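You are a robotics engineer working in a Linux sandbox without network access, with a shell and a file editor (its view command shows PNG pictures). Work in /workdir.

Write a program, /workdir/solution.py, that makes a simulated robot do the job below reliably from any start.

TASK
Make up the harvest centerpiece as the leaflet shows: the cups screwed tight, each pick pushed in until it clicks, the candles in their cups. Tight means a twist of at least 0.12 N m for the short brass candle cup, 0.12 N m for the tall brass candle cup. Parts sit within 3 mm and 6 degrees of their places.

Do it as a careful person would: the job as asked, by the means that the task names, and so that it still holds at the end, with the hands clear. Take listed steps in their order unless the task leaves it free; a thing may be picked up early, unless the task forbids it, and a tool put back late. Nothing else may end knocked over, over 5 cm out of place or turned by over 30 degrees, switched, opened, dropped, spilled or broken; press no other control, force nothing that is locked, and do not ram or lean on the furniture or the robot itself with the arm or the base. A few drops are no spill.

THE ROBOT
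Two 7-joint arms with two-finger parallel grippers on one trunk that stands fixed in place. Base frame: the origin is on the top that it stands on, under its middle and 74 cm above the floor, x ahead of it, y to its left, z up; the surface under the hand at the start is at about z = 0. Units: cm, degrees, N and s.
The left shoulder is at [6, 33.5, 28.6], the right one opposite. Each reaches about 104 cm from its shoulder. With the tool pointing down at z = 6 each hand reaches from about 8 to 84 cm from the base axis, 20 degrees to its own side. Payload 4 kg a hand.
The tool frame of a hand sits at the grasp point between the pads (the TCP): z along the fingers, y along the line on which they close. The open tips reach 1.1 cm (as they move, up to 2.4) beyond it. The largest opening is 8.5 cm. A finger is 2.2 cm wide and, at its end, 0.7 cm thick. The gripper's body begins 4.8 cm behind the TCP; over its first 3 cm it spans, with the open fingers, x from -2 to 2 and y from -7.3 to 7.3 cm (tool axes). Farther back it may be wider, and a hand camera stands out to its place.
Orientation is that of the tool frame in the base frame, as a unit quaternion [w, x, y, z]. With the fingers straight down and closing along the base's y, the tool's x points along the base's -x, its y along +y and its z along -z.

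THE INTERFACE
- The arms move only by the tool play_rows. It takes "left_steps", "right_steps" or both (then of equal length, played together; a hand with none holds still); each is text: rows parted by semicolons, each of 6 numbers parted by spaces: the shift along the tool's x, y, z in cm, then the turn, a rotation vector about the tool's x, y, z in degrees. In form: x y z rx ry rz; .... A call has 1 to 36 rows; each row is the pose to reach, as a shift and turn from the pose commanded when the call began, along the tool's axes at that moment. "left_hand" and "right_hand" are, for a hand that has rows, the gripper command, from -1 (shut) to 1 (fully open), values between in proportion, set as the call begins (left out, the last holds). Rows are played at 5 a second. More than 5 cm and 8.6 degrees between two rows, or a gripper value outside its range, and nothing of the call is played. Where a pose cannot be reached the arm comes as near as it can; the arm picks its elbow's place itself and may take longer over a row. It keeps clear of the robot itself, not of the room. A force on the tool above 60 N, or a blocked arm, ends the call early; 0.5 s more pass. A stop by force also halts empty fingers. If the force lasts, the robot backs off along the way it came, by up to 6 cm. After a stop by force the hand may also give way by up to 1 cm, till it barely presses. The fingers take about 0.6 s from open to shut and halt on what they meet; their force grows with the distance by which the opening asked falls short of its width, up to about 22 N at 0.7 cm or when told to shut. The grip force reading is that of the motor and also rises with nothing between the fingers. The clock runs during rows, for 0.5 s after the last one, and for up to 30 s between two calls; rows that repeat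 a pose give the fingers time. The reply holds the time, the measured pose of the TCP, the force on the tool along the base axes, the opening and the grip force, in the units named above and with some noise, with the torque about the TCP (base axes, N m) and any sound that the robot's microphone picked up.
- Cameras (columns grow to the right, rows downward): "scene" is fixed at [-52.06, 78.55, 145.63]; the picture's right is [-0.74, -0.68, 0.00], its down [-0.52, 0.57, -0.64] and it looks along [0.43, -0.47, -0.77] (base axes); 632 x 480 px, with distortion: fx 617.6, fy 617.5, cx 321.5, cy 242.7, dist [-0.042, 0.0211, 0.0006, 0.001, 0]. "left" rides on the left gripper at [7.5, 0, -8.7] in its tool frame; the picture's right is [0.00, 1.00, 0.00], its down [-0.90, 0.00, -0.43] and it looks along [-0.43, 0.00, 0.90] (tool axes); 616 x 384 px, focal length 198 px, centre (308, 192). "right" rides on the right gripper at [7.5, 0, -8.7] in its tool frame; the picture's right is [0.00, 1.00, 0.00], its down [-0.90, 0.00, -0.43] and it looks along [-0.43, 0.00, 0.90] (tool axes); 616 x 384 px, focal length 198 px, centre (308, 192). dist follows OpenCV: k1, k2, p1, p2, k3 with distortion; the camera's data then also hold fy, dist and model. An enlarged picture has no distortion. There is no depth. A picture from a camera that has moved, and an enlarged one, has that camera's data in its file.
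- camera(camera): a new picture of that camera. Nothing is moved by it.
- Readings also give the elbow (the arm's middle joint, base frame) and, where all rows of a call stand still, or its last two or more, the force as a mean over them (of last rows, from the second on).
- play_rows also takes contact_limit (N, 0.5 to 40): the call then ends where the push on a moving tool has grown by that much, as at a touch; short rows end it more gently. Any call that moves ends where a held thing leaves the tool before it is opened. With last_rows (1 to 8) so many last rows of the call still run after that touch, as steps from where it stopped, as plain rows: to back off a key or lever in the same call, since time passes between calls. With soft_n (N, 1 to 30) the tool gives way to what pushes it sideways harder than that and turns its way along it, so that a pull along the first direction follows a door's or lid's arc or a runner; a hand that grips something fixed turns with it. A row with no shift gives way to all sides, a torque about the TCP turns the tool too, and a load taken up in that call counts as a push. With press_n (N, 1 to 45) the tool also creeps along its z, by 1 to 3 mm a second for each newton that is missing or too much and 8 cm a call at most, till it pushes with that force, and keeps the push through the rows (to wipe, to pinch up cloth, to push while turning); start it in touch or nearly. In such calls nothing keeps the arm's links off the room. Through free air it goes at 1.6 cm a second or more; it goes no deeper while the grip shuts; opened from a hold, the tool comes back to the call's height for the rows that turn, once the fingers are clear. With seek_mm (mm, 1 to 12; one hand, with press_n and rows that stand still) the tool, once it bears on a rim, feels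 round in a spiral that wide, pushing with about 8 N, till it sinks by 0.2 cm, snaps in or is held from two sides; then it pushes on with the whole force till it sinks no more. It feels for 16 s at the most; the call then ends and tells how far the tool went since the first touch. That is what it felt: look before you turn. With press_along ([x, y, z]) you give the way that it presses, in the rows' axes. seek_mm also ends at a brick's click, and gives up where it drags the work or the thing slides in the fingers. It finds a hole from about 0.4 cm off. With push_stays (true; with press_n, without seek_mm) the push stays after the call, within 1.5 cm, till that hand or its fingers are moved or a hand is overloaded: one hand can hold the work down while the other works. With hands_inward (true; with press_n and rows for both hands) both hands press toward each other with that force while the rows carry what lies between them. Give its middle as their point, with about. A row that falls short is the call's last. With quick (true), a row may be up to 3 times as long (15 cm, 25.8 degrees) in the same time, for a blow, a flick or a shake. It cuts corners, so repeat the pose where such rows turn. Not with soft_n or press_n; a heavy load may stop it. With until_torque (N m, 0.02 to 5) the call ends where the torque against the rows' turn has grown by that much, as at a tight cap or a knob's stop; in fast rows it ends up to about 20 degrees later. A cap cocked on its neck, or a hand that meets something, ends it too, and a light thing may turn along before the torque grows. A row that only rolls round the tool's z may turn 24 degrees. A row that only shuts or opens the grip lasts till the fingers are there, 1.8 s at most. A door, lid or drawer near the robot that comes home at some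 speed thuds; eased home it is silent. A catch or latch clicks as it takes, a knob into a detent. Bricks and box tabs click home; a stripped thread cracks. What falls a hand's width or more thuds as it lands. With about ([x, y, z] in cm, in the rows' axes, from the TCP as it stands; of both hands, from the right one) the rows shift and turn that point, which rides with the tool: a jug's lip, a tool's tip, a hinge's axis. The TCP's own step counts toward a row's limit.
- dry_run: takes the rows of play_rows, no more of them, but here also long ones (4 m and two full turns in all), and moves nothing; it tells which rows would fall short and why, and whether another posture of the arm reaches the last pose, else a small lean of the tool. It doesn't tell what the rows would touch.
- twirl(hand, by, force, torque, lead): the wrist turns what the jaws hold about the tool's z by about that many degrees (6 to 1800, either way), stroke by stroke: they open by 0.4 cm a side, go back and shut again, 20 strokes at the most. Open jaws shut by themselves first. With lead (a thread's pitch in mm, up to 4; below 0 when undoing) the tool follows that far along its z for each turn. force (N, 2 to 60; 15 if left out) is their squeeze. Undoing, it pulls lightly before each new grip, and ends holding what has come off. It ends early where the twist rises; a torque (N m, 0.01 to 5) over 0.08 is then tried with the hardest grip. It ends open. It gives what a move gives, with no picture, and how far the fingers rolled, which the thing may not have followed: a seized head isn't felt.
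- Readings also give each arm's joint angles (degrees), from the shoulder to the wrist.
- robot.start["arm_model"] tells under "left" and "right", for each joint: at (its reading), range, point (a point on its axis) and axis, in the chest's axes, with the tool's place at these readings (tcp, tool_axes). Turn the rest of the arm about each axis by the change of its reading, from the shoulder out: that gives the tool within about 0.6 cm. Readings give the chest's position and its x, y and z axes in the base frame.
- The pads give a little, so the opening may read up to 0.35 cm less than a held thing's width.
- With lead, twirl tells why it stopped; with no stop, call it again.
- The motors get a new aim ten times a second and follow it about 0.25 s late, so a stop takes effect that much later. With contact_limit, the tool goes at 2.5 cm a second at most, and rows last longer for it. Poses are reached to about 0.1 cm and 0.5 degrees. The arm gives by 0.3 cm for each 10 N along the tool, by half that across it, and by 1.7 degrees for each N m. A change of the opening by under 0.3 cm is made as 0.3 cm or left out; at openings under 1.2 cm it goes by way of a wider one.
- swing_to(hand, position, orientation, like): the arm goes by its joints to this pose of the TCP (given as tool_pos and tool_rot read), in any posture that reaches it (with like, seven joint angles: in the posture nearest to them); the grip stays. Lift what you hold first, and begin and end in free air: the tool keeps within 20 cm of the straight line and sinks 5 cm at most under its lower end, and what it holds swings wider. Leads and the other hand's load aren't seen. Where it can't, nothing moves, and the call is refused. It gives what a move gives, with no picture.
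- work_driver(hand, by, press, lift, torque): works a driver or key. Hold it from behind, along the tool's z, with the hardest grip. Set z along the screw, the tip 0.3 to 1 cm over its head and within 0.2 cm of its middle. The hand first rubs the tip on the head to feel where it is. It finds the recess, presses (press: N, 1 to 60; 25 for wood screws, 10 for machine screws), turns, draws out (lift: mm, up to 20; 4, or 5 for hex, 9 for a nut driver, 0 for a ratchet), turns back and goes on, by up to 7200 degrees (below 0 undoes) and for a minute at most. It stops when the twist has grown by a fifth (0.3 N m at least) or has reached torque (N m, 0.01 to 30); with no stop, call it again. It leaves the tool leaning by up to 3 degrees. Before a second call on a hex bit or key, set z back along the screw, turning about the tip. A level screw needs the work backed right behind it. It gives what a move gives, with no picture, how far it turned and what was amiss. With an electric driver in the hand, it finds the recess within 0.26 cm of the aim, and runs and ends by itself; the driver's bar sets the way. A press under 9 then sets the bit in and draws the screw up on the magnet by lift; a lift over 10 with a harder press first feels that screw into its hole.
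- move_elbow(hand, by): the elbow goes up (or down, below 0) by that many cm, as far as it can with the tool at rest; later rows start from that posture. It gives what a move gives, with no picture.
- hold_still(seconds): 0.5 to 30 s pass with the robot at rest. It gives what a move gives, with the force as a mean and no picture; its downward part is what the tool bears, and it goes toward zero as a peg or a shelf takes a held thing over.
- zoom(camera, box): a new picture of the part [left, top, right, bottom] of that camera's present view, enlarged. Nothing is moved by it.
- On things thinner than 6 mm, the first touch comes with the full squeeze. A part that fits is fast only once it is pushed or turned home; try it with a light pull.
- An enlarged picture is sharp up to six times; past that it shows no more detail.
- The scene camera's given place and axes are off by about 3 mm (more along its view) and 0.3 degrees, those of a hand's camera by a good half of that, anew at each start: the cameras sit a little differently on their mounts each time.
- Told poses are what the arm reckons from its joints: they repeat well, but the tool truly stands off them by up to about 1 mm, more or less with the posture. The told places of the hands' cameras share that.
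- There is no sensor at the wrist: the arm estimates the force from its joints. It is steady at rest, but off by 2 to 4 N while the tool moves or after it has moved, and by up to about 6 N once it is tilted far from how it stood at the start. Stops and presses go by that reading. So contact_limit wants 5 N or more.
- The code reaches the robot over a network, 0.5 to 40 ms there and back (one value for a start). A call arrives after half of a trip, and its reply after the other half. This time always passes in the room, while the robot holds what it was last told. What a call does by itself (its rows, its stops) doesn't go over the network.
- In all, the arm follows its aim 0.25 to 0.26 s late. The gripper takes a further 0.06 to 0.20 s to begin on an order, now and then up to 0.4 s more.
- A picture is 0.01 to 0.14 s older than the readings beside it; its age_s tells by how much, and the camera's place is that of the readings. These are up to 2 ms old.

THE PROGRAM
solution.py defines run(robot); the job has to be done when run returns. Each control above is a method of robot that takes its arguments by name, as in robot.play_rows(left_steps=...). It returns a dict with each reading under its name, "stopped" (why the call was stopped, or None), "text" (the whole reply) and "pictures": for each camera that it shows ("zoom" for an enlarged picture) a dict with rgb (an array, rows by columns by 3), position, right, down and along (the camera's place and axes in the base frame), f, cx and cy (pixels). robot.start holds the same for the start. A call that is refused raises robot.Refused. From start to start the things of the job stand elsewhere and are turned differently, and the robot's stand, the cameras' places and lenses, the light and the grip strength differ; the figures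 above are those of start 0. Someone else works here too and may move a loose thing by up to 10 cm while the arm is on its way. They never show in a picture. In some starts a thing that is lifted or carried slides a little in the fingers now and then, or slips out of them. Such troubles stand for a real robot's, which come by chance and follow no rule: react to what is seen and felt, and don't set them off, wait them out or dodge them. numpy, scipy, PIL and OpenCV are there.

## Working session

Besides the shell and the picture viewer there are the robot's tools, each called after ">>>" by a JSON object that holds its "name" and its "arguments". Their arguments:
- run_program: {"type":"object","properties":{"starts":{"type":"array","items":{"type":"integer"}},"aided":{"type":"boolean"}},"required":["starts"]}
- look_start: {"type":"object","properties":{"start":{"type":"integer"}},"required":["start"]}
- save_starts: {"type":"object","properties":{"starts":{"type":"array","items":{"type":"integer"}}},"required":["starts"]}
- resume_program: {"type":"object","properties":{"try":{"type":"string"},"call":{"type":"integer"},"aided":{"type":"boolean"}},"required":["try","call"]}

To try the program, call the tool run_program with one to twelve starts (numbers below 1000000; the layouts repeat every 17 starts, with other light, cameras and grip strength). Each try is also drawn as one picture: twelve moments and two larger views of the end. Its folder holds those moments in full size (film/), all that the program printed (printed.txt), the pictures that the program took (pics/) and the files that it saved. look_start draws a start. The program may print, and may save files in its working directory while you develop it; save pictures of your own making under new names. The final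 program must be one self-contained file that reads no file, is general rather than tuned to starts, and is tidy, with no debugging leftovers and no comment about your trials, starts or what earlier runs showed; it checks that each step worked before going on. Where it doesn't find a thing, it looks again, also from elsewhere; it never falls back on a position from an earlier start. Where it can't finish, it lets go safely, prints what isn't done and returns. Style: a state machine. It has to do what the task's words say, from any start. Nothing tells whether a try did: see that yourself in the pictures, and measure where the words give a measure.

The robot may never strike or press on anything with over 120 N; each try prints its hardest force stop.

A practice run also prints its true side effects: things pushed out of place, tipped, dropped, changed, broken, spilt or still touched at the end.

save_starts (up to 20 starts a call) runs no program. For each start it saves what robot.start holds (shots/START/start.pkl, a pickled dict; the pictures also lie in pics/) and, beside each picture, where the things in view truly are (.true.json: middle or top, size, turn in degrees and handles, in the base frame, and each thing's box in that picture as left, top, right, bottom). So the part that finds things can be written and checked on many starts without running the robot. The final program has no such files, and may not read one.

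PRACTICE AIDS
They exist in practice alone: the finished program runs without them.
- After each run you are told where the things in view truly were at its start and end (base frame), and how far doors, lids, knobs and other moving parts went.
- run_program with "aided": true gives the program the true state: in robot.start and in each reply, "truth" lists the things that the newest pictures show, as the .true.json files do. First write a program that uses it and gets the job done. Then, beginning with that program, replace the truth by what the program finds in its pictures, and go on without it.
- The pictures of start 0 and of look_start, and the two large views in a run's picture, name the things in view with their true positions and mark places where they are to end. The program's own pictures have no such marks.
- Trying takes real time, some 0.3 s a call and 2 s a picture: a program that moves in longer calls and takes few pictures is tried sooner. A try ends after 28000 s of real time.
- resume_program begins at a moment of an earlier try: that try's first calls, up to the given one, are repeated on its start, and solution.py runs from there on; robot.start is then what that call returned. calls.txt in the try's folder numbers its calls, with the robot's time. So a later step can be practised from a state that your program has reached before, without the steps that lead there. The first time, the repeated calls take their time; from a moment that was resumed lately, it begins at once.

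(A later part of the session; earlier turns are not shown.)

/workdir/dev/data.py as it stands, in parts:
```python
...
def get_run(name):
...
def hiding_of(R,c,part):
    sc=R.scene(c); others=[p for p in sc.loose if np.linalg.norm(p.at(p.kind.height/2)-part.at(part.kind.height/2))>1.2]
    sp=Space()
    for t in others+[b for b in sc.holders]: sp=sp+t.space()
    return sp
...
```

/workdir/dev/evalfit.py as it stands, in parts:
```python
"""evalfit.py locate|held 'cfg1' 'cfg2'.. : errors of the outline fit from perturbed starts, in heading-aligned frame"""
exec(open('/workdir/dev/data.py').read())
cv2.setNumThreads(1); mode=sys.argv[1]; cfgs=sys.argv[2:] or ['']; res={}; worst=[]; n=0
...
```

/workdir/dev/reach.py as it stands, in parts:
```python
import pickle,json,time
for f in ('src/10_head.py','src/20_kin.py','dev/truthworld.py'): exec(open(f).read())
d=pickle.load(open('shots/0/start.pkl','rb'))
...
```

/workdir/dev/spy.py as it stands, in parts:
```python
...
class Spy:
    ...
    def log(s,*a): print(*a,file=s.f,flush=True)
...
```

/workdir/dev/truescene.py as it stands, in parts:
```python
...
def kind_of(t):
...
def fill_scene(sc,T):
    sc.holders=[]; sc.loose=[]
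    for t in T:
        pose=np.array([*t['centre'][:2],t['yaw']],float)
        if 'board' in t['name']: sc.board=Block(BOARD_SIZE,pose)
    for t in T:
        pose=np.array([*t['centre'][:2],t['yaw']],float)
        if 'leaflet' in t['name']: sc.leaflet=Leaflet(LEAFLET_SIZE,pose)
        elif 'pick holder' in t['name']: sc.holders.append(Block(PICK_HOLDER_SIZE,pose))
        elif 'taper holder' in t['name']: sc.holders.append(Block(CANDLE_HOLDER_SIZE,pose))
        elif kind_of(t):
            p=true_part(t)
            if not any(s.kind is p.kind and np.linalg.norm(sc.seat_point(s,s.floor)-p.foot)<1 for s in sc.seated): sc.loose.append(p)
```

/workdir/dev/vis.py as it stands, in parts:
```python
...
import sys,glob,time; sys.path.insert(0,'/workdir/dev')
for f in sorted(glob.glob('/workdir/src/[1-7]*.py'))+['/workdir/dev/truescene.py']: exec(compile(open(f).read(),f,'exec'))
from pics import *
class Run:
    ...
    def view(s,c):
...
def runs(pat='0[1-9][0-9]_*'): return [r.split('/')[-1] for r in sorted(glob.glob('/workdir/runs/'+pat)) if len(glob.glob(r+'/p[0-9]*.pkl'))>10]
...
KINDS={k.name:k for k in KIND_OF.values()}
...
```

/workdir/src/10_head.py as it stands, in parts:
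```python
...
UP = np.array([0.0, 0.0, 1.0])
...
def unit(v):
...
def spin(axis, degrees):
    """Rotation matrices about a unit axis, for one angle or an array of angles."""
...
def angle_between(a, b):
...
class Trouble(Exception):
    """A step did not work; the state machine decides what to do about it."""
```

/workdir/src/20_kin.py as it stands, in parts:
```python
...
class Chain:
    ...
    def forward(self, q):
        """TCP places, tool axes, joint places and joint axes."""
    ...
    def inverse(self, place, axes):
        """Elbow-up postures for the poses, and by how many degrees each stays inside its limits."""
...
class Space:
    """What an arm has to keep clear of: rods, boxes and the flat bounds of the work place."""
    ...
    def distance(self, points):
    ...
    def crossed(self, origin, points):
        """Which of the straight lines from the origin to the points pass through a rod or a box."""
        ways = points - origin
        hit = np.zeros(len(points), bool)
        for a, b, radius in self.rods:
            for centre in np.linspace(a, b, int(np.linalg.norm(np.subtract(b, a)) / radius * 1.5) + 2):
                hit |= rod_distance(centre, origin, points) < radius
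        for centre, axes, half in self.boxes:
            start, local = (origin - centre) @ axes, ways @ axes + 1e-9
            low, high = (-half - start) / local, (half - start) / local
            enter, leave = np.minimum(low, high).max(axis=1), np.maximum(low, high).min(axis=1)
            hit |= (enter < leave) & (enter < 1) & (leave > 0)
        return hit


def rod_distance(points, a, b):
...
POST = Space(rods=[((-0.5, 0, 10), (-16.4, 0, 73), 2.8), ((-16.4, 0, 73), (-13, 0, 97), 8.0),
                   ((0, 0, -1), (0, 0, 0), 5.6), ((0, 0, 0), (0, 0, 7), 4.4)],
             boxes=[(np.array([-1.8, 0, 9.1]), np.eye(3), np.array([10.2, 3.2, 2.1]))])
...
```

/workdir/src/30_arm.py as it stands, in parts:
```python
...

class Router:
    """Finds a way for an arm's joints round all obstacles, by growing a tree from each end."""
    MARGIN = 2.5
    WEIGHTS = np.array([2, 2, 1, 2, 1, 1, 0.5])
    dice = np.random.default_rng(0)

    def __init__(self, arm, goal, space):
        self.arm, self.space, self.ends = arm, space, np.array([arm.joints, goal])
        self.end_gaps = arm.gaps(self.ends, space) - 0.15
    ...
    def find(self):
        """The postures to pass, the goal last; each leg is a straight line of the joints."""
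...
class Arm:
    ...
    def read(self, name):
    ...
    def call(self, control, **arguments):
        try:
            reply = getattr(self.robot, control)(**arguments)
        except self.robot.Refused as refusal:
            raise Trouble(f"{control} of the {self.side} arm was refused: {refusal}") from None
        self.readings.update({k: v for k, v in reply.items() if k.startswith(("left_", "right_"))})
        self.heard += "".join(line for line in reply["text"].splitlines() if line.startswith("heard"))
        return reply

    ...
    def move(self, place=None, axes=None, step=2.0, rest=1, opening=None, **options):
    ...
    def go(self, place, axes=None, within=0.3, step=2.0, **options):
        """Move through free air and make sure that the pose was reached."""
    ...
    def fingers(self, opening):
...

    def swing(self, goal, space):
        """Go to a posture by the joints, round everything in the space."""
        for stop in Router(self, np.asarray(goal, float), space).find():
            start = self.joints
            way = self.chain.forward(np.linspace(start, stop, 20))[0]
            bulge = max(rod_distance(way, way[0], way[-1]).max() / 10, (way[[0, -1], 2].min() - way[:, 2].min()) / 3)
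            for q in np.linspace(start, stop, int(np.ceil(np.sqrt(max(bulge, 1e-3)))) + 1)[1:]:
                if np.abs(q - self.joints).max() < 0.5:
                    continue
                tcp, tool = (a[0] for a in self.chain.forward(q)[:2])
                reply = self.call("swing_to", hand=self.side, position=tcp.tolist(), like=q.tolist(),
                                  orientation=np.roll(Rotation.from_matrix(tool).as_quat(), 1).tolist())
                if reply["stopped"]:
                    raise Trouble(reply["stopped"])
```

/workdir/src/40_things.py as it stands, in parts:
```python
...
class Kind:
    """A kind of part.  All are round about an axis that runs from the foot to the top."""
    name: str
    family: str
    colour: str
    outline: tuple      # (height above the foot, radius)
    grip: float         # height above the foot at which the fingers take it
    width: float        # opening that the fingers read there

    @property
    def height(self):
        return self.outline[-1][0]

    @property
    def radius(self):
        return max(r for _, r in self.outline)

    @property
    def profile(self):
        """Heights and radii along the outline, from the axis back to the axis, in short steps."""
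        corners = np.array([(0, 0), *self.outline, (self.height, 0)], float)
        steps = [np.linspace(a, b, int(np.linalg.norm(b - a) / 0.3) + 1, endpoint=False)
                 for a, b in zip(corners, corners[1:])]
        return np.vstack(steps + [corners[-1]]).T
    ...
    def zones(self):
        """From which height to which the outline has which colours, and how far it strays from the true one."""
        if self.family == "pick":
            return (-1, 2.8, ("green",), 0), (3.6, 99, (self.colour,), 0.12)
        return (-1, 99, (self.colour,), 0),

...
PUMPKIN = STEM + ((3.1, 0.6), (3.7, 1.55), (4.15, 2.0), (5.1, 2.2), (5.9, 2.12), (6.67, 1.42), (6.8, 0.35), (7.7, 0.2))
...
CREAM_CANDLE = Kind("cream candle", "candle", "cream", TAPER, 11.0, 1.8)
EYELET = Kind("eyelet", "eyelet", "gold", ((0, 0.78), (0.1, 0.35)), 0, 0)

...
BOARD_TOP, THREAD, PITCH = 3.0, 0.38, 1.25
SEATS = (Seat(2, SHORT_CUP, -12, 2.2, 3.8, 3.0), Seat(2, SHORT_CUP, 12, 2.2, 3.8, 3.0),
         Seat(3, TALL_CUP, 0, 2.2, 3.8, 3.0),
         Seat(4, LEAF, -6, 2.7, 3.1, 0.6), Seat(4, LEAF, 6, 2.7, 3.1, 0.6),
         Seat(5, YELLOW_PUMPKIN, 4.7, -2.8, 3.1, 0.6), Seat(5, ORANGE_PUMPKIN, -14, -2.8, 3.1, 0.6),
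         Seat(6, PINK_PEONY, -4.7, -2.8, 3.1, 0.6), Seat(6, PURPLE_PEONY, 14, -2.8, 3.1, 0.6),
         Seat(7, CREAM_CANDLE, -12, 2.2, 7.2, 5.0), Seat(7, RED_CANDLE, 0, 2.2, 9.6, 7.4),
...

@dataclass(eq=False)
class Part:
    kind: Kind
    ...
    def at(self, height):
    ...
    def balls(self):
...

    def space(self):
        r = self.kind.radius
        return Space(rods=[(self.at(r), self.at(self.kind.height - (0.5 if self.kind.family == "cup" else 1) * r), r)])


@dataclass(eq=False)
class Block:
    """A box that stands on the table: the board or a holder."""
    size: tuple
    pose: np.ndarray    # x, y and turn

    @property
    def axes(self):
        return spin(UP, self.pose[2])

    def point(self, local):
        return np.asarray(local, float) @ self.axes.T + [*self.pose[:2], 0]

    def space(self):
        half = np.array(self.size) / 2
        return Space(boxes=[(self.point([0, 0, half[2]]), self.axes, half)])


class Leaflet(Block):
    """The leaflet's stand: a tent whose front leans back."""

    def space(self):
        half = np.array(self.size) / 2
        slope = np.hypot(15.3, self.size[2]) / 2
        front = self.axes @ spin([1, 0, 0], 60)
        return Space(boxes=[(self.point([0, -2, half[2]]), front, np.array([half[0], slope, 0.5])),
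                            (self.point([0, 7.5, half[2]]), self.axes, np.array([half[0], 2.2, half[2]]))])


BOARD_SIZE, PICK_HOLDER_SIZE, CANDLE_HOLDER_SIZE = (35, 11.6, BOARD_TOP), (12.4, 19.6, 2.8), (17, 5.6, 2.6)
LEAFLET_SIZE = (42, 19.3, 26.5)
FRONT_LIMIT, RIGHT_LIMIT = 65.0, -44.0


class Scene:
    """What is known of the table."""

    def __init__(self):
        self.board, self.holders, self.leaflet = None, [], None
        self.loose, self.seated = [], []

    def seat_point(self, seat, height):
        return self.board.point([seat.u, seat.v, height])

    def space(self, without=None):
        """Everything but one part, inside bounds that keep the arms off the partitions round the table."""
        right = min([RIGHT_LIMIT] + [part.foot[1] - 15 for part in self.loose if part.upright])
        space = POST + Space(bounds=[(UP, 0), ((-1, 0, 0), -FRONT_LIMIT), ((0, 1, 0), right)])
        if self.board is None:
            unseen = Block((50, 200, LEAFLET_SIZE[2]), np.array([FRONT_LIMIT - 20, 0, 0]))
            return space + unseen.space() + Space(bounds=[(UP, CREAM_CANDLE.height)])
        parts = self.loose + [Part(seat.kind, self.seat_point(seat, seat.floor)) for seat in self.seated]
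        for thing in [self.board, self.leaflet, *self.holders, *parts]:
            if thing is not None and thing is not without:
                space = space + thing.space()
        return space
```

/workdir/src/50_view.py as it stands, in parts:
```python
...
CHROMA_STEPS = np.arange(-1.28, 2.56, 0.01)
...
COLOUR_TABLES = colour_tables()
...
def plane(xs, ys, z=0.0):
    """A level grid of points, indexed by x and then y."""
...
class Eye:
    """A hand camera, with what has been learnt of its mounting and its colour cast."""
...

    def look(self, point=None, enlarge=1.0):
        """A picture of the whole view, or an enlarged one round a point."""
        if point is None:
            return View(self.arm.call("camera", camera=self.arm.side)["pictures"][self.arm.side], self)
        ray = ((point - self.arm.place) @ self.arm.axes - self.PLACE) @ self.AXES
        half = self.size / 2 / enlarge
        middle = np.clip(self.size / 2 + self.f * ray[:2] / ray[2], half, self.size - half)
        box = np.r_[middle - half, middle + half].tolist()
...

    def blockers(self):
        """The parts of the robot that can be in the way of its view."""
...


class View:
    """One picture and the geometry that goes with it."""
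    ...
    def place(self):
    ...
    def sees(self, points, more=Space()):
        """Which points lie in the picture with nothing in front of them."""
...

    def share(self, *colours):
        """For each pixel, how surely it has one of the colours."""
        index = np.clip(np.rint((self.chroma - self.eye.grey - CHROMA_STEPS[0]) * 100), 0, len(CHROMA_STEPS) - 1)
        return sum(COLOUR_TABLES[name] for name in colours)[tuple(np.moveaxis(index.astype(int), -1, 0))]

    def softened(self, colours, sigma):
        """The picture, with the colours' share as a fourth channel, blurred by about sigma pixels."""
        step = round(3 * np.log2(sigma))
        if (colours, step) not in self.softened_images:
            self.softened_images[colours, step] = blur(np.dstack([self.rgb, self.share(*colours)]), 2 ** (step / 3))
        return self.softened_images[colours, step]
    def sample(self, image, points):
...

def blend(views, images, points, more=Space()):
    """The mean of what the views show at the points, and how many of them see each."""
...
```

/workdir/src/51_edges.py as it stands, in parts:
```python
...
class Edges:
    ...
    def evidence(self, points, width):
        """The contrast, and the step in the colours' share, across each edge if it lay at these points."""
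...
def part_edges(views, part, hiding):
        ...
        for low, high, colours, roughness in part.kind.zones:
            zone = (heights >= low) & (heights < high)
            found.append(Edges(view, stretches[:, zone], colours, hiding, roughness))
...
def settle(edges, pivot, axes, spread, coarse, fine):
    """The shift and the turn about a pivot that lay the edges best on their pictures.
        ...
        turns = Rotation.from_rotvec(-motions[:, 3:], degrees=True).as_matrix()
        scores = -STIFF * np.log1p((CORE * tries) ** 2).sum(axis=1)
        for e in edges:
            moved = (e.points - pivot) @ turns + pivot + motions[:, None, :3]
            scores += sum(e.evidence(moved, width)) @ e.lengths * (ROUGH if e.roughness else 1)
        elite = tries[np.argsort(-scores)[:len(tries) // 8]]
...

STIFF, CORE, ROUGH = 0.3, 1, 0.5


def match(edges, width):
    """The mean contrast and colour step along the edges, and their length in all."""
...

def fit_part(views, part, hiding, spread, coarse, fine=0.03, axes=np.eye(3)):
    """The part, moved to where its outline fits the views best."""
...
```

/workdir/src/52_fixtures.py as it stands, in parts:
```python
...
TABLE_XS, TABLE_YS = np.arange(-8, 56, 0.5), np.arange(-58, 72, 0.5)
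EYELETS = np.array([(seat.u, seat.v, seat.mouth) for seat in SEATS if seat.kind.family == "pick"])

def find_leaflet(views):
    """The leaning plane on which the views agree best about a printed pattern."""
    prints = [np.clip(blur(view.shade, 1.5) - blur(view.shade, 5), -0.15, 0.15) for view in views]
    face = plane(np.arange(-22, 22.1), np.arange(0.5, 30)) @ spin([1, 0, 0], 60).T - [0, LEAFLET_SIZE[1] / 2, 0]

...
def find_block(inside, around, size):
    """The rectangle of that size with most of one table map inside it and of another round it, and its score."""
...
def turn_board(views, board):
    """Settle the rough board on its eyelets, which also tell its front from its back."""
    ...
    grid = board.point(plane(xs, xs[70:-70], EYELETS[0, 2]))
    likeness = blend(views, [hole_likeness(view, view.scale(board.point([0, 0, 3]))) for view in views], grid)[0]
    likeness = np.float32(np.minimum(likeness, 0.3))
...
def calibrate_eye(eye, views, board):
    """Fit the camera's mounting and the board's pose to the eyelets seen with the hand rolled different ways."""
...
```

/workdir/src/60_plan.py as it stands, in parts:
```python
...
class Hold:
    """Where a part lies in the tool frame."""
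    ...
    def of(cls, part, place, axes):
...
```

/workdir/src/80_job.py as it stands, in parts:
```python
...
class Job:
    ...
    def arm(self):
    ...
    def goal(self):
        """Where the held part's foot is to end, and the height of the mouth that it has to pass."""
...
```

```bash
cd /workdir && cp -r src /tmp/src_0530 && rm -f runs/*/cal.pkl && python3 - <<'E'
import re
def sub(p,old,new,cnt=1):
    s=open(p).read(); assert old in s,(p,old); open(p,'w').write(s.replace(old,new) if cnt==0 else s.replace(old,new,cnt))
def between(p,a,b,new):
    s=open(p).read(); i=s.index(a); j=s.index(b,i) if b else len(s); open(p,'w').write(s[:i]+new+s[j:])

# ---- kin
sub('src/20_kin.py','(enter < 1) &','(enter < 0.995) &')

# ---- arm
between('src/30_arm.py','    def swing(self',None,'''    def headroom(self, place, axes, space):
        """How far the tool can go straight up from a pose near the table, at most CLIMB."""
        heights = np.arange(CLIMB + 1 if place[2] < 25 else 1)
        q, room = self.chain.inverse(place + np.outer(heights, UP), np.tile(axes, (len(heights), 1, 1)))
        gaps = self.gaps(q, space)
        return np.cumprod(((room > 1.5) & (gaps > min(gaps[0] - 0.1, 1.5)))[1:]).sum()

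    def swing(self, goal, space):
        """Rise clear of the table, then go to a posture by the joints, round everything in the space."""
        climb = self.headroom(self.place, self.axes, space)
        if climb:
            self.go(self.place + climb * UP, within=0.5)
        for stop in Router(self, np.asarray(goal, float), space).find():
            self.leg(stop)

    def leg(self, goal):
        """A straight line of the joints, in halves where the robot won't take it at one stroke."""
        start = self.joints
        if np.abs(goal - start).max() < 0.5:
            return
        way, tools = self.chain.forward(np.linspace(start, goal, 20))[:2]
        if rod_distance(way, way[0], way[-1]).max() < 10 and way[[0, -1], 2].min() - way[:, 2].min() < 3:
            try:
                reply = self.call("swing_to", hand=self.side, position=way[-1].tolist(), like=goal.tolist(),
                                  orientation=np.roll(Rotation.from_matrix(tools[-1]).as_quat(), 1).tolist())
            except Refusal:
                if np.abs(goal - start).max() > 6:
                    reply = None
                else:
                    reply = self.move(way[-1], tools[-1], step=1)
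            if reply and reply["stopped"]:
                raise Trouble(reply["stopped"])
            if reply:
                return
        self.leg((start + goal) / 2)
        self.leg(goal)
''')
sub('src/30_arm.py','raise Trouble(f"{control} of the','raise Refusal(f"{control} of the')
sub('src/30_arm.py','class Router:','CLIMB = 7\n\n\nclass Router:')
open('src/10_head.py','a').write('''

class Refusal(Trouble):
    """The robot refused a call and did not move."""
''')

# ---- things
p='src/40_things.py'
sub(p,'EYELET = Kind("eyelet", "eyelet", "gold", ((0, 0.78), (0.1, 0.35)), 0, 0)','EYELET = Kind("eyelet", "eyelet", "gold", ((0, 0.78), (0.03, 0.78)), 0, 0)')
between(p,'    def space(self):\n        r = self.kind.radius','@dataclass(eq=False)\nclass Block','''    def space(self):
        r = self.kind.radius
        return Space(rods=[(self.at(r), self.at(self.kind.height - (0.5 if self.kind.family == "cup" else 1) * r), r)])

    def screen(self):
        """What it hides, drawn closer than its space."""
        return Space(rods=[(ball[:3], ball[:3], ball[3] + 0.15) for ball in self.balls()])


@dataclass
class Berth:
    """Where a part's foot is to stand, and the height of the mouth that it passes on its way there."""
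    foot: np.ndarray
    mouth: float


''')
between(p,'class Leaflet(Block)','FRONT_LIMIT, RIGHT','''class Leaflet(Block):
    """The leaflet's stand: a tent whose front leans back."""

    def space(self):
        half = np.array(self.size) / 2
        slope = np.hypot(15.3, self.size[2]) / 2
        front = self.axes @ spin([1, 0, 0], 60)
        return Space(boxes=[(self.point([0, -2, half[2]]), front, np.array([half[0], slope, 0.7])),
                            (self.point([0, 7.5, half[2]]), self.axes, np.array([half[0], 2.2, half[2]]))])


BOARD_SIZE, LEAFLET_SIZE = (35, 11.6, BOARD_TOP), (45, 19.3, 26.5)
# For each family, its holder's size and where the feet stand in it.
HOLDERS = {"pick": ((12.4, 19.6, 2.8), [(u, v, 0.4) for u in (-3.4, 3.4) for v in (-6.8, 0, 6.8)]),
           "candle": ((17, 5.6, 2.6), [(u, 0, 0) for u in (-5.6, 0, 5.6)])}
''')
sub(p,'''        return Space(boxes=[(self.point([0, 0, half[2]]), self.axes, half)])
''','''        return Space(boxes=[(self.point([0, 0, half[2]]), self.axes, half)])

    def screen(self):
        return self.space()
''')
between(p,'class Scene:',None,'''class Scene:
    """What is known of the table."""

    def __init__(self):
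        self.board, self.holders, self.leaflet = None, {}, None
        self.loose, self.seated = [], []

    def berth(self, seat):
        return Berth(self.board.point([seat.u, seat.v, seat.floor]), seat.mouth)

    def placed(self, seat):
        return Part(seat.kind, self.berth(seat).foot)

    def slots(self, family):
        holder = self.holders.get(family)
        return [Berth(foot, holder.size[2]) for foot in holder.point(HOLDERS[family][1])] if holder else []

    def things(self, without=None):
        """Everything on the table, but for one loose part or the part in one seat."""
        things = [self.board, self.leaflet, *self.holders.values(), *self.loose]
        things += [self.placed(seat) for seat in self.seated if seat is not without]
        return [thing for thing in things if thing is not None and thing is not without]

    def screens(self, without=None):
        return sum((thing.screen() for thing in self.things(without)), Space())

    def space(self, without=None):
        """The things, inside bounds that keep the arms off the partitions round the table."""
        right = min([RIGHT_LIMIT] + [part.foot[1] - 15 for part in self.loose if part.upright])
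        space = POST + Space(bounds=[(UP, 0), ((-1, 0, 0), -FRONT_LIMIT), ((0, 1, 0), right)])
        if self.board is None:
            unseen = Block((50, 200, LEAFLET_SIZE[2]), np.array([FRONT_LIMIT - 20, 0, 0]))
            return space + unseen.space() + Space(bounds=[(UP, CREAM_CANDLE.height)])
        return sum((thing.space() for thing in self.things(without)), space)
''')

# ---- view
p='src/50_view.py'
between(p,'    def look(self','    def blockers(self','''    def picture(self):
        return View(self.arm.call("camera", camera=self.arm.side)["pictures"][self.arm.side], self)

    def zoom(self, middle, share):
        """An enlarged picture of that share of the view's width and height, round a pixel."""
        half = self.size / 2 * np.clip(share, 0.25, 0.98)
        middle = np.clip(middle, half, self.size - half)
        box = np.r_[middle - half, middle + half].tolist()
        return View(self.arm.call("zoom", camera=self.arm.side, box=box)["pictures"]["zoom"], self)

    def look_at(self, points, margin):
        """An enlarged picture that holds the points with a margin round them."""
        rays = ((np.atleast_2d(points) - self.arm.place) @ self.arm.axes - self.PLACE) @ self.AXES
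        low = self.f * ((rays[:, :2] - margin) / rays[:, 2:]).min(axis=0)
        high = self.f * ((rays[:, :2] + margin) / rays[:, 2:]).max(axis=0)
        return self.zoom((self.size + low + high) / 2, ((high - low) / self.size).max())

    def balance(self, views):
        """Take the commonest colour of the table top as grey."""
        grid = plane(np.arange(0, 45, 1.5), np.arange(-40, 60, 1.5))
        self.grey = np.median(np.concatenate([view.sample(view.chroma, grid)[view.sees(grid)] for view in views]), axis=0)

''')
between(p,'def blend(',None,'''def blend(views, images, points, seen=None):
    """The mean of what the views show at the points, over those that see each."""
    seen = np.array([view.sees(points) for view in views]) if seen is None else seen
    values = np.array([view.sample(image, points) for view, image in zip(views, images)])
    return (values * seen).sum(axis=0) / np.maximum(seen.sum(axis=0), 1)
''')
sub(p,'''    def share(self, *colours):
        """For each pixel, how surely it has one of the colours."""
        index = np.clip(np.rint((self.chroma - self.eye.grey - CHROMA_STEPS[0]) * 100), 0, len(CHROMA_STEPS) - 1)
        return sum(COLOUR_TABLES[name] for name in colours)[tuple(np.moveaxis(index.astype(int), -1, 0))]
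''','''    def share(self, colour):
        """For each pixel, how surely it has the colour."""
        index = np.clip(np.rint((self.chroma - self.eye.grey - CHROMA_STEPS[0]) * 100), 0, len(CHROMA_STEPS) - 1)
        return COLOUR_TABLES[colour][tuple(np.moveaxis(index.astype(int), -1, 0))]
''')
sub(p,'colours, sigma):\n        """The picture, with the colours\' share','colour, sigma):\n        """The picture, with the colour\'s share')
sub(p,'colours, step','colour, step',0); sub(p,'self.share(*colours)','self.share(colour)')
p='src/40_things.py'
sub(p,'(-1, 2.8, ("green",), 0), (3.6, 99, (self.colour,), 0.12)','(-1, 2.8, "green", 0), (3.6, 99, self.colour, 0.12)')
sub(p,'return (-1, 99, (self.colour,), 0),','return ((-1, 99, self.colour, 0),)')
sub(p,'has which colours','has which colour')
p='src/51_edges.py'
sub(p,'colours','colour',0); sub(p,"with one of the colour on","with a colour on"); sub(p,"the colour' share","the colour's share")
sub(p,'STIFF * np.log1p((CORE * tries) ** 2)','0.3 * np.log1p(tries ** 2)'); sub(p,'(ROUGH if','(0.5 if'); sub(p,'STIFF, CORE, ROUGH = 0.3, 1, 0.5\n\n\n','')
between(p,'def match','def fit_part','''def match(edges, width=0.1):
    """The mean contrast and the mean colour step along the edges; both fade where little of them is seen."""
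    length = sum(e.lengths.sum() for e in edges)
    return sum((np.array(e.evidence(e.points, width)) @ e.lengths for e in edges), np.zeros(2)) / max(length, 4)


''')
p='src/52_fixtures.py'
sub(p,'(seat.u, seat.v, seat.mouth)','(seat.u, seat.v, BOARD_TOP)')
sub(p,'for view in views], grid)[0]','for view in views], grid)')
sub(p,'plane(np.arange(-22, 22.1)','plane(np.arange(-23, 21.1)')
E
cat > src/54_survey.py <<'E'


# ---------------------------------------------------------------- finding everything on the table

class Survey:
    """Reads the scene from views that were taken high over the table from several places."""

    def __init__(self, views, scene):
        self.views, self.scene = views, scene
        self.close = [view for view in views if view.f > 1.5 * view.eye.f]
        if scene.leaflet is None:
            scene.leaflet = find_leaflet([view for view in views if view not in self.close])
        self.seen = np.array([view.sees(plane(TABLE_XS, TABLE_YS, 2.8), scene.leaflet.screen()) for view in views])
        self.count = self.seen.sum(axis=0)

    def map(self, colour, height):
        """How much of the colour the views show at that height over each point of the table."""
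        shares = [view.share(colour) for view in self.views]
        return blend(self.views, shares, plane(TABLE_XS, TABLE_YS, height), self.seen)

    def find_blocks(self):
        scene = self.scene
        grey, wood = self.map("grey", 2.8), self.map("wood", 2.8)
        coloured, grey = (1 - grey) * (self.count > 0), np.where(self.count > 0, grey, 0.5)
        board, score = find_block(coloured - 0.7 * wood, grey, BOARD_SIZE)
        if score < 0.4:
            raise Trouble("the board is not seen")
        if scene.board is not None:
            board.pose[2] += 180 * np.round((scene.board.pose[2] - board.pose[2]) / 180)
        if scene.board is None or (np.abs(board.pose - scene.board.pose) > [1.2, 1.2, 3]).any():
            scene.board = board
        free = board.space().distance(plane(TABLE_XS, TABLE_YS)) > 0
        for family, (size, _) in HOLDERS.items():
            holder, score = find_block((wood + coloured) / 2 * free, grey, size)
            if score > 0.35:
                scene.holders[family] = holder
                free &= holder.space().distance(plane(TABLE_XS, TABLE_YS)) > 0

    def shows(self, part):
        """How much of its colour the views show where the part's body would be."""
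        points = part.at(np.linspace(*part.kind.body, 8)[1:-1])
        return blend(self.views, [view.share(part.kind.colour) for view in self.views], points).mean()

    def blobs(self, kind, height, size):
        """The likeliest places at that height for something of the kind's colour and of that size."""
        points = plane(TABLE_XS, TABLE_YS, height)
        share = self.map(kind.colour, height) * self.count / (self.count + 1)
        share *= self.scene.space().distance(points) > 0
        for _ in range(5):
            block, score = find_block(share, 1 - share, (*size, height))
            if score < 0.25:
                return
            share *= block.space().distance(points) > 1
            yield block

    def standing(self, kind):
        """Guesses at where parts of a kind stand, each with how well it fits."""
        for slot in self.scene.slots(kind.family):
            yield self.shows(Part(kind, slot.foot)), Part(kind, slot.foot)
        if kind.family == "cup":
            for blob in self.blobs(kind, 2.5, (3, 3)):
                yield self.fitted(Part(kind, blob.point([0, 0, 0])), (0.7, 0.7, 0, 0, 0, 0))

    def lying(self, kind):
        """Guesses at where parts of a kind lie, on the table or on a block."""
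        low, high = kind.body
        for level in (0, BOARD_TOP):
            for blob in self.blobs(kind, level + kind.radius, (high - low, 2 * kind.radius)):
                middle = blob.point([0, 0, blob.size[2]])
                turns = np.arange(0, 360, 180 if kind.family == "candle" else 45)
                axes = unit(spin(UP, blob.pose[2] + turns) @ [1, 0, 0.2 if kind.family == "pick" else 0])
                parts = [Part(kind, middle - axis * (low + high) / 2, axis) for axis in axes]
                part = max((self.fitted(part, (0.7, 0.7, 0.3, 8, 8, 12)) for part in parts), key=lambda f: f[0])[1]
                yield self.fitted(part, (0.4, 0.4, 0.3, 4, 4, 5))

    def fitted(self, part, spread):
        hiding = self.scene.screens()
        part = fit_part(self.views, part, hiding, spread, 0.5, 0.15)
        return match(part_edges(self.views, part, hiding), 0.15).sum(), part

    def find_parts(self, in_hand):
        """Check the seats, then find the parts that are neither seated nor in a hand, the surest first."""
        scene = self.scene
        scene.seated = [seat for seat in scene.seated if self.shows(scene.placed(seat)) > 0.35]
        scene.loose = []
        missing = Counter(seat.kind for seat in SEATS if seat not in scene.seated) - Counter(in_hand)
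        for guesses, enough in ((self.standing, 0.55), (self.lying, 0.55)):
            for score, part in sorted((g for kind in +missing for g in guesses(kind)), key=lambda g: -g[0]):
                middle = part.at(np.mean(part.kind.body))
                apart = all(other.screen().distance(middle) > 0.5 for other in scene.loose)
                if score > enough and missing[part.kind] > 0 and apart:
                    scene.loose.append(part)
                    missing[part.kind] -= 1
E
cat > src/56_sight.py <<'E'


# ---------------------------------------------------------------- looking, for each step of the job

SLIDE = np.array([0.2, 0.05, 0.35, 0.5, 1.5, 0])    # likely shifts and turns of a part between the fingers


class Sight:
    """Takes pictures with the hand cameras and keeps the scene up to date with them."""

    def __init__(self, arms, scene):
        self.scene = scene
        self.eyes = {arm: Eye(arm, other) for arm, other in zip(arms, arms[::-1])}

    def overview(self, arm):
        eye = self.eyes[arm]
        return [eye.picture(), eye.zoom(eye.size * [0.5, 0.4], 0.5)]

    def read_table(self, views, in_hand):
        for eye in self.eyes.values():
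            if eye.grey is None:
                eye.balance([view for view in views if view.eye is eye])
        survey = Survey(views, self.scene)
        survey.find_blocks()
        survey.find_parts(in_hand)

    def calibrated(self, arm):
        return self.eyes[arm].calibrated

    def board_view(self, arm):
        return self.eyes[arm].look_at(self.scene.board.point(EYELETS), 3)

    def calibrate(self, arm, views):
        self.scene.board = turn_board(views, self.scene.board)
        calibrate_eye(self.eyes[arm], views, self.scene.board)

    def view_of(self, arm, part, margin):
        return self.eyes[arm].look_at(part.at([0.5, part.kind.height - 0.5]), margin)

    def locate(self, arm, part):
        """Measure from close by where a loose part is."""
        views, hiding = [self.view_of(arm, part, 3.5)], self.scene.screens(part)
        spread = (0.6, 0.6, 0, 0, 0, 0) if part.upright else (0.5, 0.5, 0.2, 3, 3, 6)
        found = fit_part(views, part, hiding, spread, 0.25)
        if match(part_edges(views, found, hiding))[1] < 0.25:
            raise Trouble(f"the {part.kind.name} is no longer where it was")
        part.foot, part.axis = found.foot, found.axis

    def held(self, arm, hold):
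        """Measure how a part now lies in the fingers."""
        part = hold.part(arm.place, arm.axes)
        views, hiding = [self.view_of(arm, part, 2)], self.scene.screens()
        across = unit(np.cross(arm.axes[:, 1], part.axis))
        axes = np.column_stack([across, np.cross(part.axis, across), part.axis])
        near = fit_part(views, part, hiding, SLIDE, 0.15, axes=axes)
        far = fit_part(views, part, hiding, SLIDE * [3, 2, 3, 8, 5, 0], 0.4, axes=axes)
        near_match, far_match = (match(part_edges(views, found, hiding), 0.05) for found in (near, far))
        if max(near_match[1], far_match[1]) < 0.08:
            raise Trouble(f"the {hold.kind.name} is not seen in the fingers")
        return Hold.of(far if far_match.sum() > 1.15 * near_match.sum() else near, arm.place, arm.axes)

    def measure_board(self, arm, seat, hold):
        """Settle the board on its empty eyelets and its cups round a seat."""
        scene, board = self.scene, self.scene.board
        mouth = board.point([seat.u, seat.v, seat.mouth])
        views = [self.eyes[arm].look_at(mouth, 7)]
        in_hand = hold.part(arm.place, arm.axes).screen()

        def marks():
            edges = []
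            for other in SEATS:
                if other.kind.family == "cup" and other in scene.seated:
                    edges += part_edges(views, scene.placed(other), scene.screens(other) + in_hand)
                elif other.kind.family == "pick" and other not in scene.seated:
                    eyelet = Part(EYELET, board.point([other.u, other.v, BOARD_TOP]))
                    edges += part_edges(views, eyelet, scene.screens() + in_hand)
            return edges

        before = board.pose
        shift, turn = settle(marks(), mouth, np.eye(3), (0.3, 0.3, 0, 0, 0, 1), 0.15, 0.03)
        middle = mouth + shift + turn @ (board.point([0, 0, 0]) - mouth)
        board.pose = np.array([*middle[:2], before[2] + Rotation.from_matrix(turn).as_rotvec(degrees=True)[2]])
        if match(marks(), 0.05)[0] < 0.3:
            board.pose = before
            raise Trouble("the board is no longer where it was")

    def confirm(self, arm, seat):
        """Make sure that a part stands in its seat, upright and all the way down."""
        part = self.scene.placed(seat)
        views, hiding = [self.view_of(arm, part, 3)], self.scene.screens(seat)
        found = fit_part(views, part, hiding, (0.06, 0.06, 0.3, 1, 1, 0), 0.15)
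        if match(part_edges(views, found, hiding))[1] < 0.12:
            raise Trouble(f"the {seat.kind.name} is not seen in its seat")
        if found.foot[2] > seat.floor + 0.35 or angle_between(found.axis, UP) > 6:
            raise Trouble(f"the {seat.kind.name} does not sit right")
E
python3 - <<'E'
def sub(p,old,new,cnt=1):
    s=open(p).read(); assert old in s,(p,old); open(p,'w').write(s.replace(old,new) if cnt==0 else s.replace(old,new,cnt))
sub('/workdir/src/40_things.py','''    @property
    def rings(self):''','''    @property
    def body(self):
        """The heights between which it has its colour."""
        return self.zones[-1][0], self.height - (0.9 if self.outline is PUMPKIN else 0)

    @property
    def rings(self):''')
sub('/workdir/src/40_things.py','(-1, 2.8, "green", 0), (3.6','(0, 2.8, "green", 0), (3.6')
sub('/workdir/src/40_things.py','((-1, 99, self.colour, 0),)','((0, 99, self.colour, 0),)')
sub('/workdir/src/51_edges.py','(heights >= low) &','(heights > low - 0.01) &')
p='/workdir/dev/truescene.py'
sub(p,'sc.holders=[]','sc.holders={}'); sub(p,"sc.holders.append(Block(PICK_HOLDER_SIZE,pose))","sc.holders['pick']=Block(HOLDERS['pick'][0],pose)"); sub(p,"sc.holders.append(Block(CANDLE_HOLDER_SIZE,pose))","sc.holders['candle']=Block(HOLDERS['candle'][0],pose)")
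sub(p,"sc.seat_point(s,s.floor)","sc.berth(s).foot")
sub('/workdir/dev/data.py',"for t in others+[b for b in sc.holders]: sp=sp+t.space()","for t in others+list(sc.holders.values()): sp=sp+t.screen()")
E
cat > dev/evalsurvey.py <<'E'
"""evalsurvey.py runs-pattern : every survey in those runs vs truth"""
exec(open('/workdir/dev/data.py').read())
cv2.setNumThreads(1); verbose=len(sys.argv)>2
for name in runs(sys.argv[1]):
    R=get_run(name); P=[c for c in R.P if c['state'] in('survey','survey.overview')]; R.P=None
    for k in range(0,len(P),12):
        if k and (k>12 or len(P)-k<12): continue
        V=[R.view(c) for c in P[k:k+12]]; c=P[k+11]; true=Scene(); true.seated=[SEATS[i] for i in c['seated'] or []]; true.board=R.scene(c).board
        fill_scene(true,c['all']); sc=Scene(); sc.seated=list(true.seated); t0=time.time()
        if k: sc.leaflet=true.leaflet; sc.board=Block(BOARD_SIZE,true.board.pose.copy())
        S=Survey(V,sc); S.find_blocks(); t1=time.time()
        f=Survey.fitted; log=[]
        def fitted(s,p,sp):
            r=f(s,p,sp); log.append(r); return r
        S.fitted=lambda p,sp:fitted(S,p,sp); S.find_parts([c['hold'] and KINDS[c['hold'][0]]] if c['hold'] else [])
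        blocks=[np.abs(((a.pose-b.pose)+90)%180-90).round(1).tolist() for a,b in [(sc.board,true.board)]+[(sc.holders.get(f_) or Block(0,np.zeros(3)),true.holders[f_]) for f_ in true.holders]]
        errs=[min([np.linalg.norm(p.at(p.kind.height/2)-q.at(q.kind.height/2)) for q in true.loose if q.kind is p.kind]+[99]) for p in sc.loose]
        print(name,k,blocks,'seated %d/%d'%(len(sc.seated),len(true.seated)),'loose %d'%len(sc.loose),'err',np.round(errs,1).tolist(),'t %.0f %.0f'%(t1-t0,time.time()-t1),flush=True)
        for p in sc.loose:
            if not p.upright: print('    LYING',p.kind.name,p.at(p.kind.height/2).round(1),p.axis.round(2),[(t['centre'],t['tilt'],t['yaw']) for t in c['all'] if kind_of(t) is p.kind])
        if verbose: print('    ',[(p.kind.name[:4]+('' if p.upright else '-'),round(float(s),2),int(any(p is q for q in sc.loose))) for s,p in sorted(log,key=lambda r:-r[0])[:9]],'seats',[round(float(S.shows(sc.placed(s))),2) for s in SEATS] if k else '')
E
export OMP_NUM_THREADS=1; timeout 550 python3 dev/evalsurvey.py '016_start2[0-3]' v > /tmp/e1.txt 2>&1 & timeout 550 python3 dev/evalsurvey.py '016_start2[4-6]' v > /tmp/e2.txt 2>&1; wait; cat /tmp/e1.txt /tmp/e2.txt
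```

```text
016_start20 0 [[0.1, 0.3, 0.3], [0.2, 0.4, 1.0], [0.3, 0.1, 2.1]] seated 0/0 loose 12 err [0.3, 0.5, 0.5, 0.4, 0.6, 0.3, 0.2, 0.3, 0.5, 0.0, 0.1, 0.1] t 6 6
     [('tall', 0.78, 1), ('shor', 0.78, 1), ('tall', 0.78, 0), ('shor', 0.75, 1), ('tall', 0.56, 0), ('shor', 0.54, 0), ('shor', 0.51, 0), ('tall', 0.5, 0), ('shor', 0.49, 0)] seats 
016_start20 12 [[0.0, 0.0, 0.0], [0.3, 0.5, 1.6], [0.3, 0.1, 2.1]] seated 7/7 loose 5 err [0.6, 0.5, 0.2, 0.3, 0.5] t 3 2
     [] seats [0.97, 0.92, 0.96, 0.99, 0.97, 1.0, 0.98, 0.03, 0.0, 0.0, 0.01, 0.04]
016_start21 0 [[0.0, 0.1, 0.4], [0.1, 0.2, 0.4], [0.1, 0.1, 0.3]] seated 0/0 loose 12 err [0.2, 0.2, 0.3, 0.3, 0.2, 0.3, 0.0, 0.1, 0.2, 0.2, 0.1, 0.1] t 6 5
     [('shor', 0.84, 1), ('shor', 0.8, 1), ('tall', 0.77, 1), ('tall', 0.77, 0), ('tall', 0.52, 0), ('shor', 0.51, 0), ('shor', 0.51, 0), ('tall', 0.46, 0)] seats 
016_start21 12 [[0.0, 0.0, 0.0], [0.1, 0.2, 0.4], [0.1, 0.1, 0.3]] seated 8/8 loose 4 err [0.2, 0.0, 0.2, 0.1] t 3 1
     [] seats [0.7, 0.99, 1.0, 0.98, 1.0, 1.0, 0.99, 0.0, 1.0, 0.02, 0.02, 0.0]
016_start23 0 [[0.1, 0.1, 0.6], [0.1, 0.3, 0.4], [0.2, 0.2, 2.3]] seated 0/0 loose 12 err [0.3, 0.2, 0.3, 0.3, 0.3, 0.3, 0.3, 0.2, 0.1, 0.0, 0.4, 0.3] t 6 5
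     [('tall', 0.97, 1), ('tall', 0.97, 0), ('shor', 0.86, 1), ('shor', 0.83, 1), ('shor', 0.59, 0), ('shor', 0.58, 0), ('tall', 0.55, 0), ('tall', 0.54, 0)] seats 
016_start23 12 [[0.0, 0.0, 0.0], [0.1, 0.7, 0.4], [0.2, 0.2, 2.3]] seated 6/6 loose 6 err [0.7, 0.7, 0.7, 0.3, 0.4, 0.3] t 3 2
     [] seats [0.7, 0.91, 0.99, 1.0, 1.0, 0.22, 0.99, 0.01, 0.0, 0.03, 0.01, 0.0]
016_start24 0 [[0.4, 0.2, 0.3], [0.3, 0.1, 1.0], [0.2, 0.0, 1.7]] seated 0/0 loose 12 err [0.3, 0.2, 0.3, 0.3, 0.4, 0.4, 0.2, 0.1, 0.2, 0.4, 0.2, 0.2] t 5 6
     [('shor', 0.89, 1), ('tall', 0.83, 1), ('tall', 0.83, 0), ('shor', 0.77, 1), ('tall', 0.59, 0), ('tall', 0.54, 0), ('shor', 0.53, 0), ('shor', 0.5, 0), ('shor', 0.5, 0)] seats 
016_start24 12 [[0.0, 0.0, 0.0], [0.3, 0.1, 1.0], [0.2, 0.0, 1.7]] seated 5/5 loose 7 err [0.3, 0.3, 0.4, 0.1, 0.4, 0.2, 0.3] t 3 13
    LYING orange pumpkin [33.9 43.8  1.5] [ 0.88 -0.22  0.41] [([34.1, 43.8, 1.7], 66, -105.0)]
     [('oran-', 0.98, 0), ('oran-', 0.98, 1), ('oran-', 0.97, 0), ('oran-', 0.97, 0), ('oran-', 0.9, 0), ('oran-', 0.9, 0), ('oran-', 0.85, 0), ('oran-', 0.84, 0), ('oran-', 0.84, 0)] seats [0.57, 0.89, 0.93, 1.0, 0.99, 0.23, 0.0, 0.0, 0.0, 0.03, 0.0, 0.02]
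016_start25 0 [[0.1, 0.4, 0.3], [0.1, 0.4, 0.1], [0.2, 0.2, 0.2]] seated 0/0 loose 12 err [0.5, 0.4, 0.4, 0.4, 0.3, 0.5, 0.4, 0.3, 0.1, 0.1, 0.0, 0.2] t 5 5
     [('shor', 0.85, 1), ('shor', 0.82, 1), ('tall', 0.81, 1), ('shor', 0.65, 0), ('tall', 0.58, 0), ('tall', 0.57, 0), ('tall', 0.53, 0), ('shor', 0.52, 0)] seats 
016_start25 12 [[0.0, 0.0, 0.0], [0.1, 0.4, 0.1], [0.2, 0.2, 0.2]] seated 5/5 loose 7 err [0.5, 0.5, 0.3, 0.5, 0.3, 0.2, 0.4] t 3 14
    LYING orange pumpkin [40.3 30.8  1.8] [ 0.15  0.99 -0.07] [([40.2, 31.0, 2.1], 90, 172.0)]
     [('oran-', 0.88, 1), ('oran-', 0.87, 0), ('oran-', 0.85, 0), ('oran-', 0.85, 0), ('oran-', 0.85, 0), ('oran-', 0.78, 0), ('oran-', 0.75, 0), ('oran-', 0.74, 0), ('oran-', 0.68, 0)] seats [0.89, 0.91, 0.95, 1.0, 0.97, 0.37, 0.0, 0.0, 0.0, 0.02, 0.0, 0.0]
016_start26 0 [[0.3, 0.3, 0.4], [0.1, 0.1, 1.4], [0.6, 0.2, 1.2]] seated 0/0 loose 12 err [0.0, 0.2, 0.3, 0.3, 0.2, 0.2, 0.6, 0.1, 0.1, 0.1, 0.7, 0.6] t 4 5
     [('tall', 0.87, 1), ('tall', 0.86, 0), ('shor', 0.85, 1), ('shor', 0.8, 1), ('shor', 0.59, 0), ('tall', 0.57, 0), ('shor', 0.57, 0), ('tall', 0.53, 0), ('shor', 0.53, 0)] seats 
```

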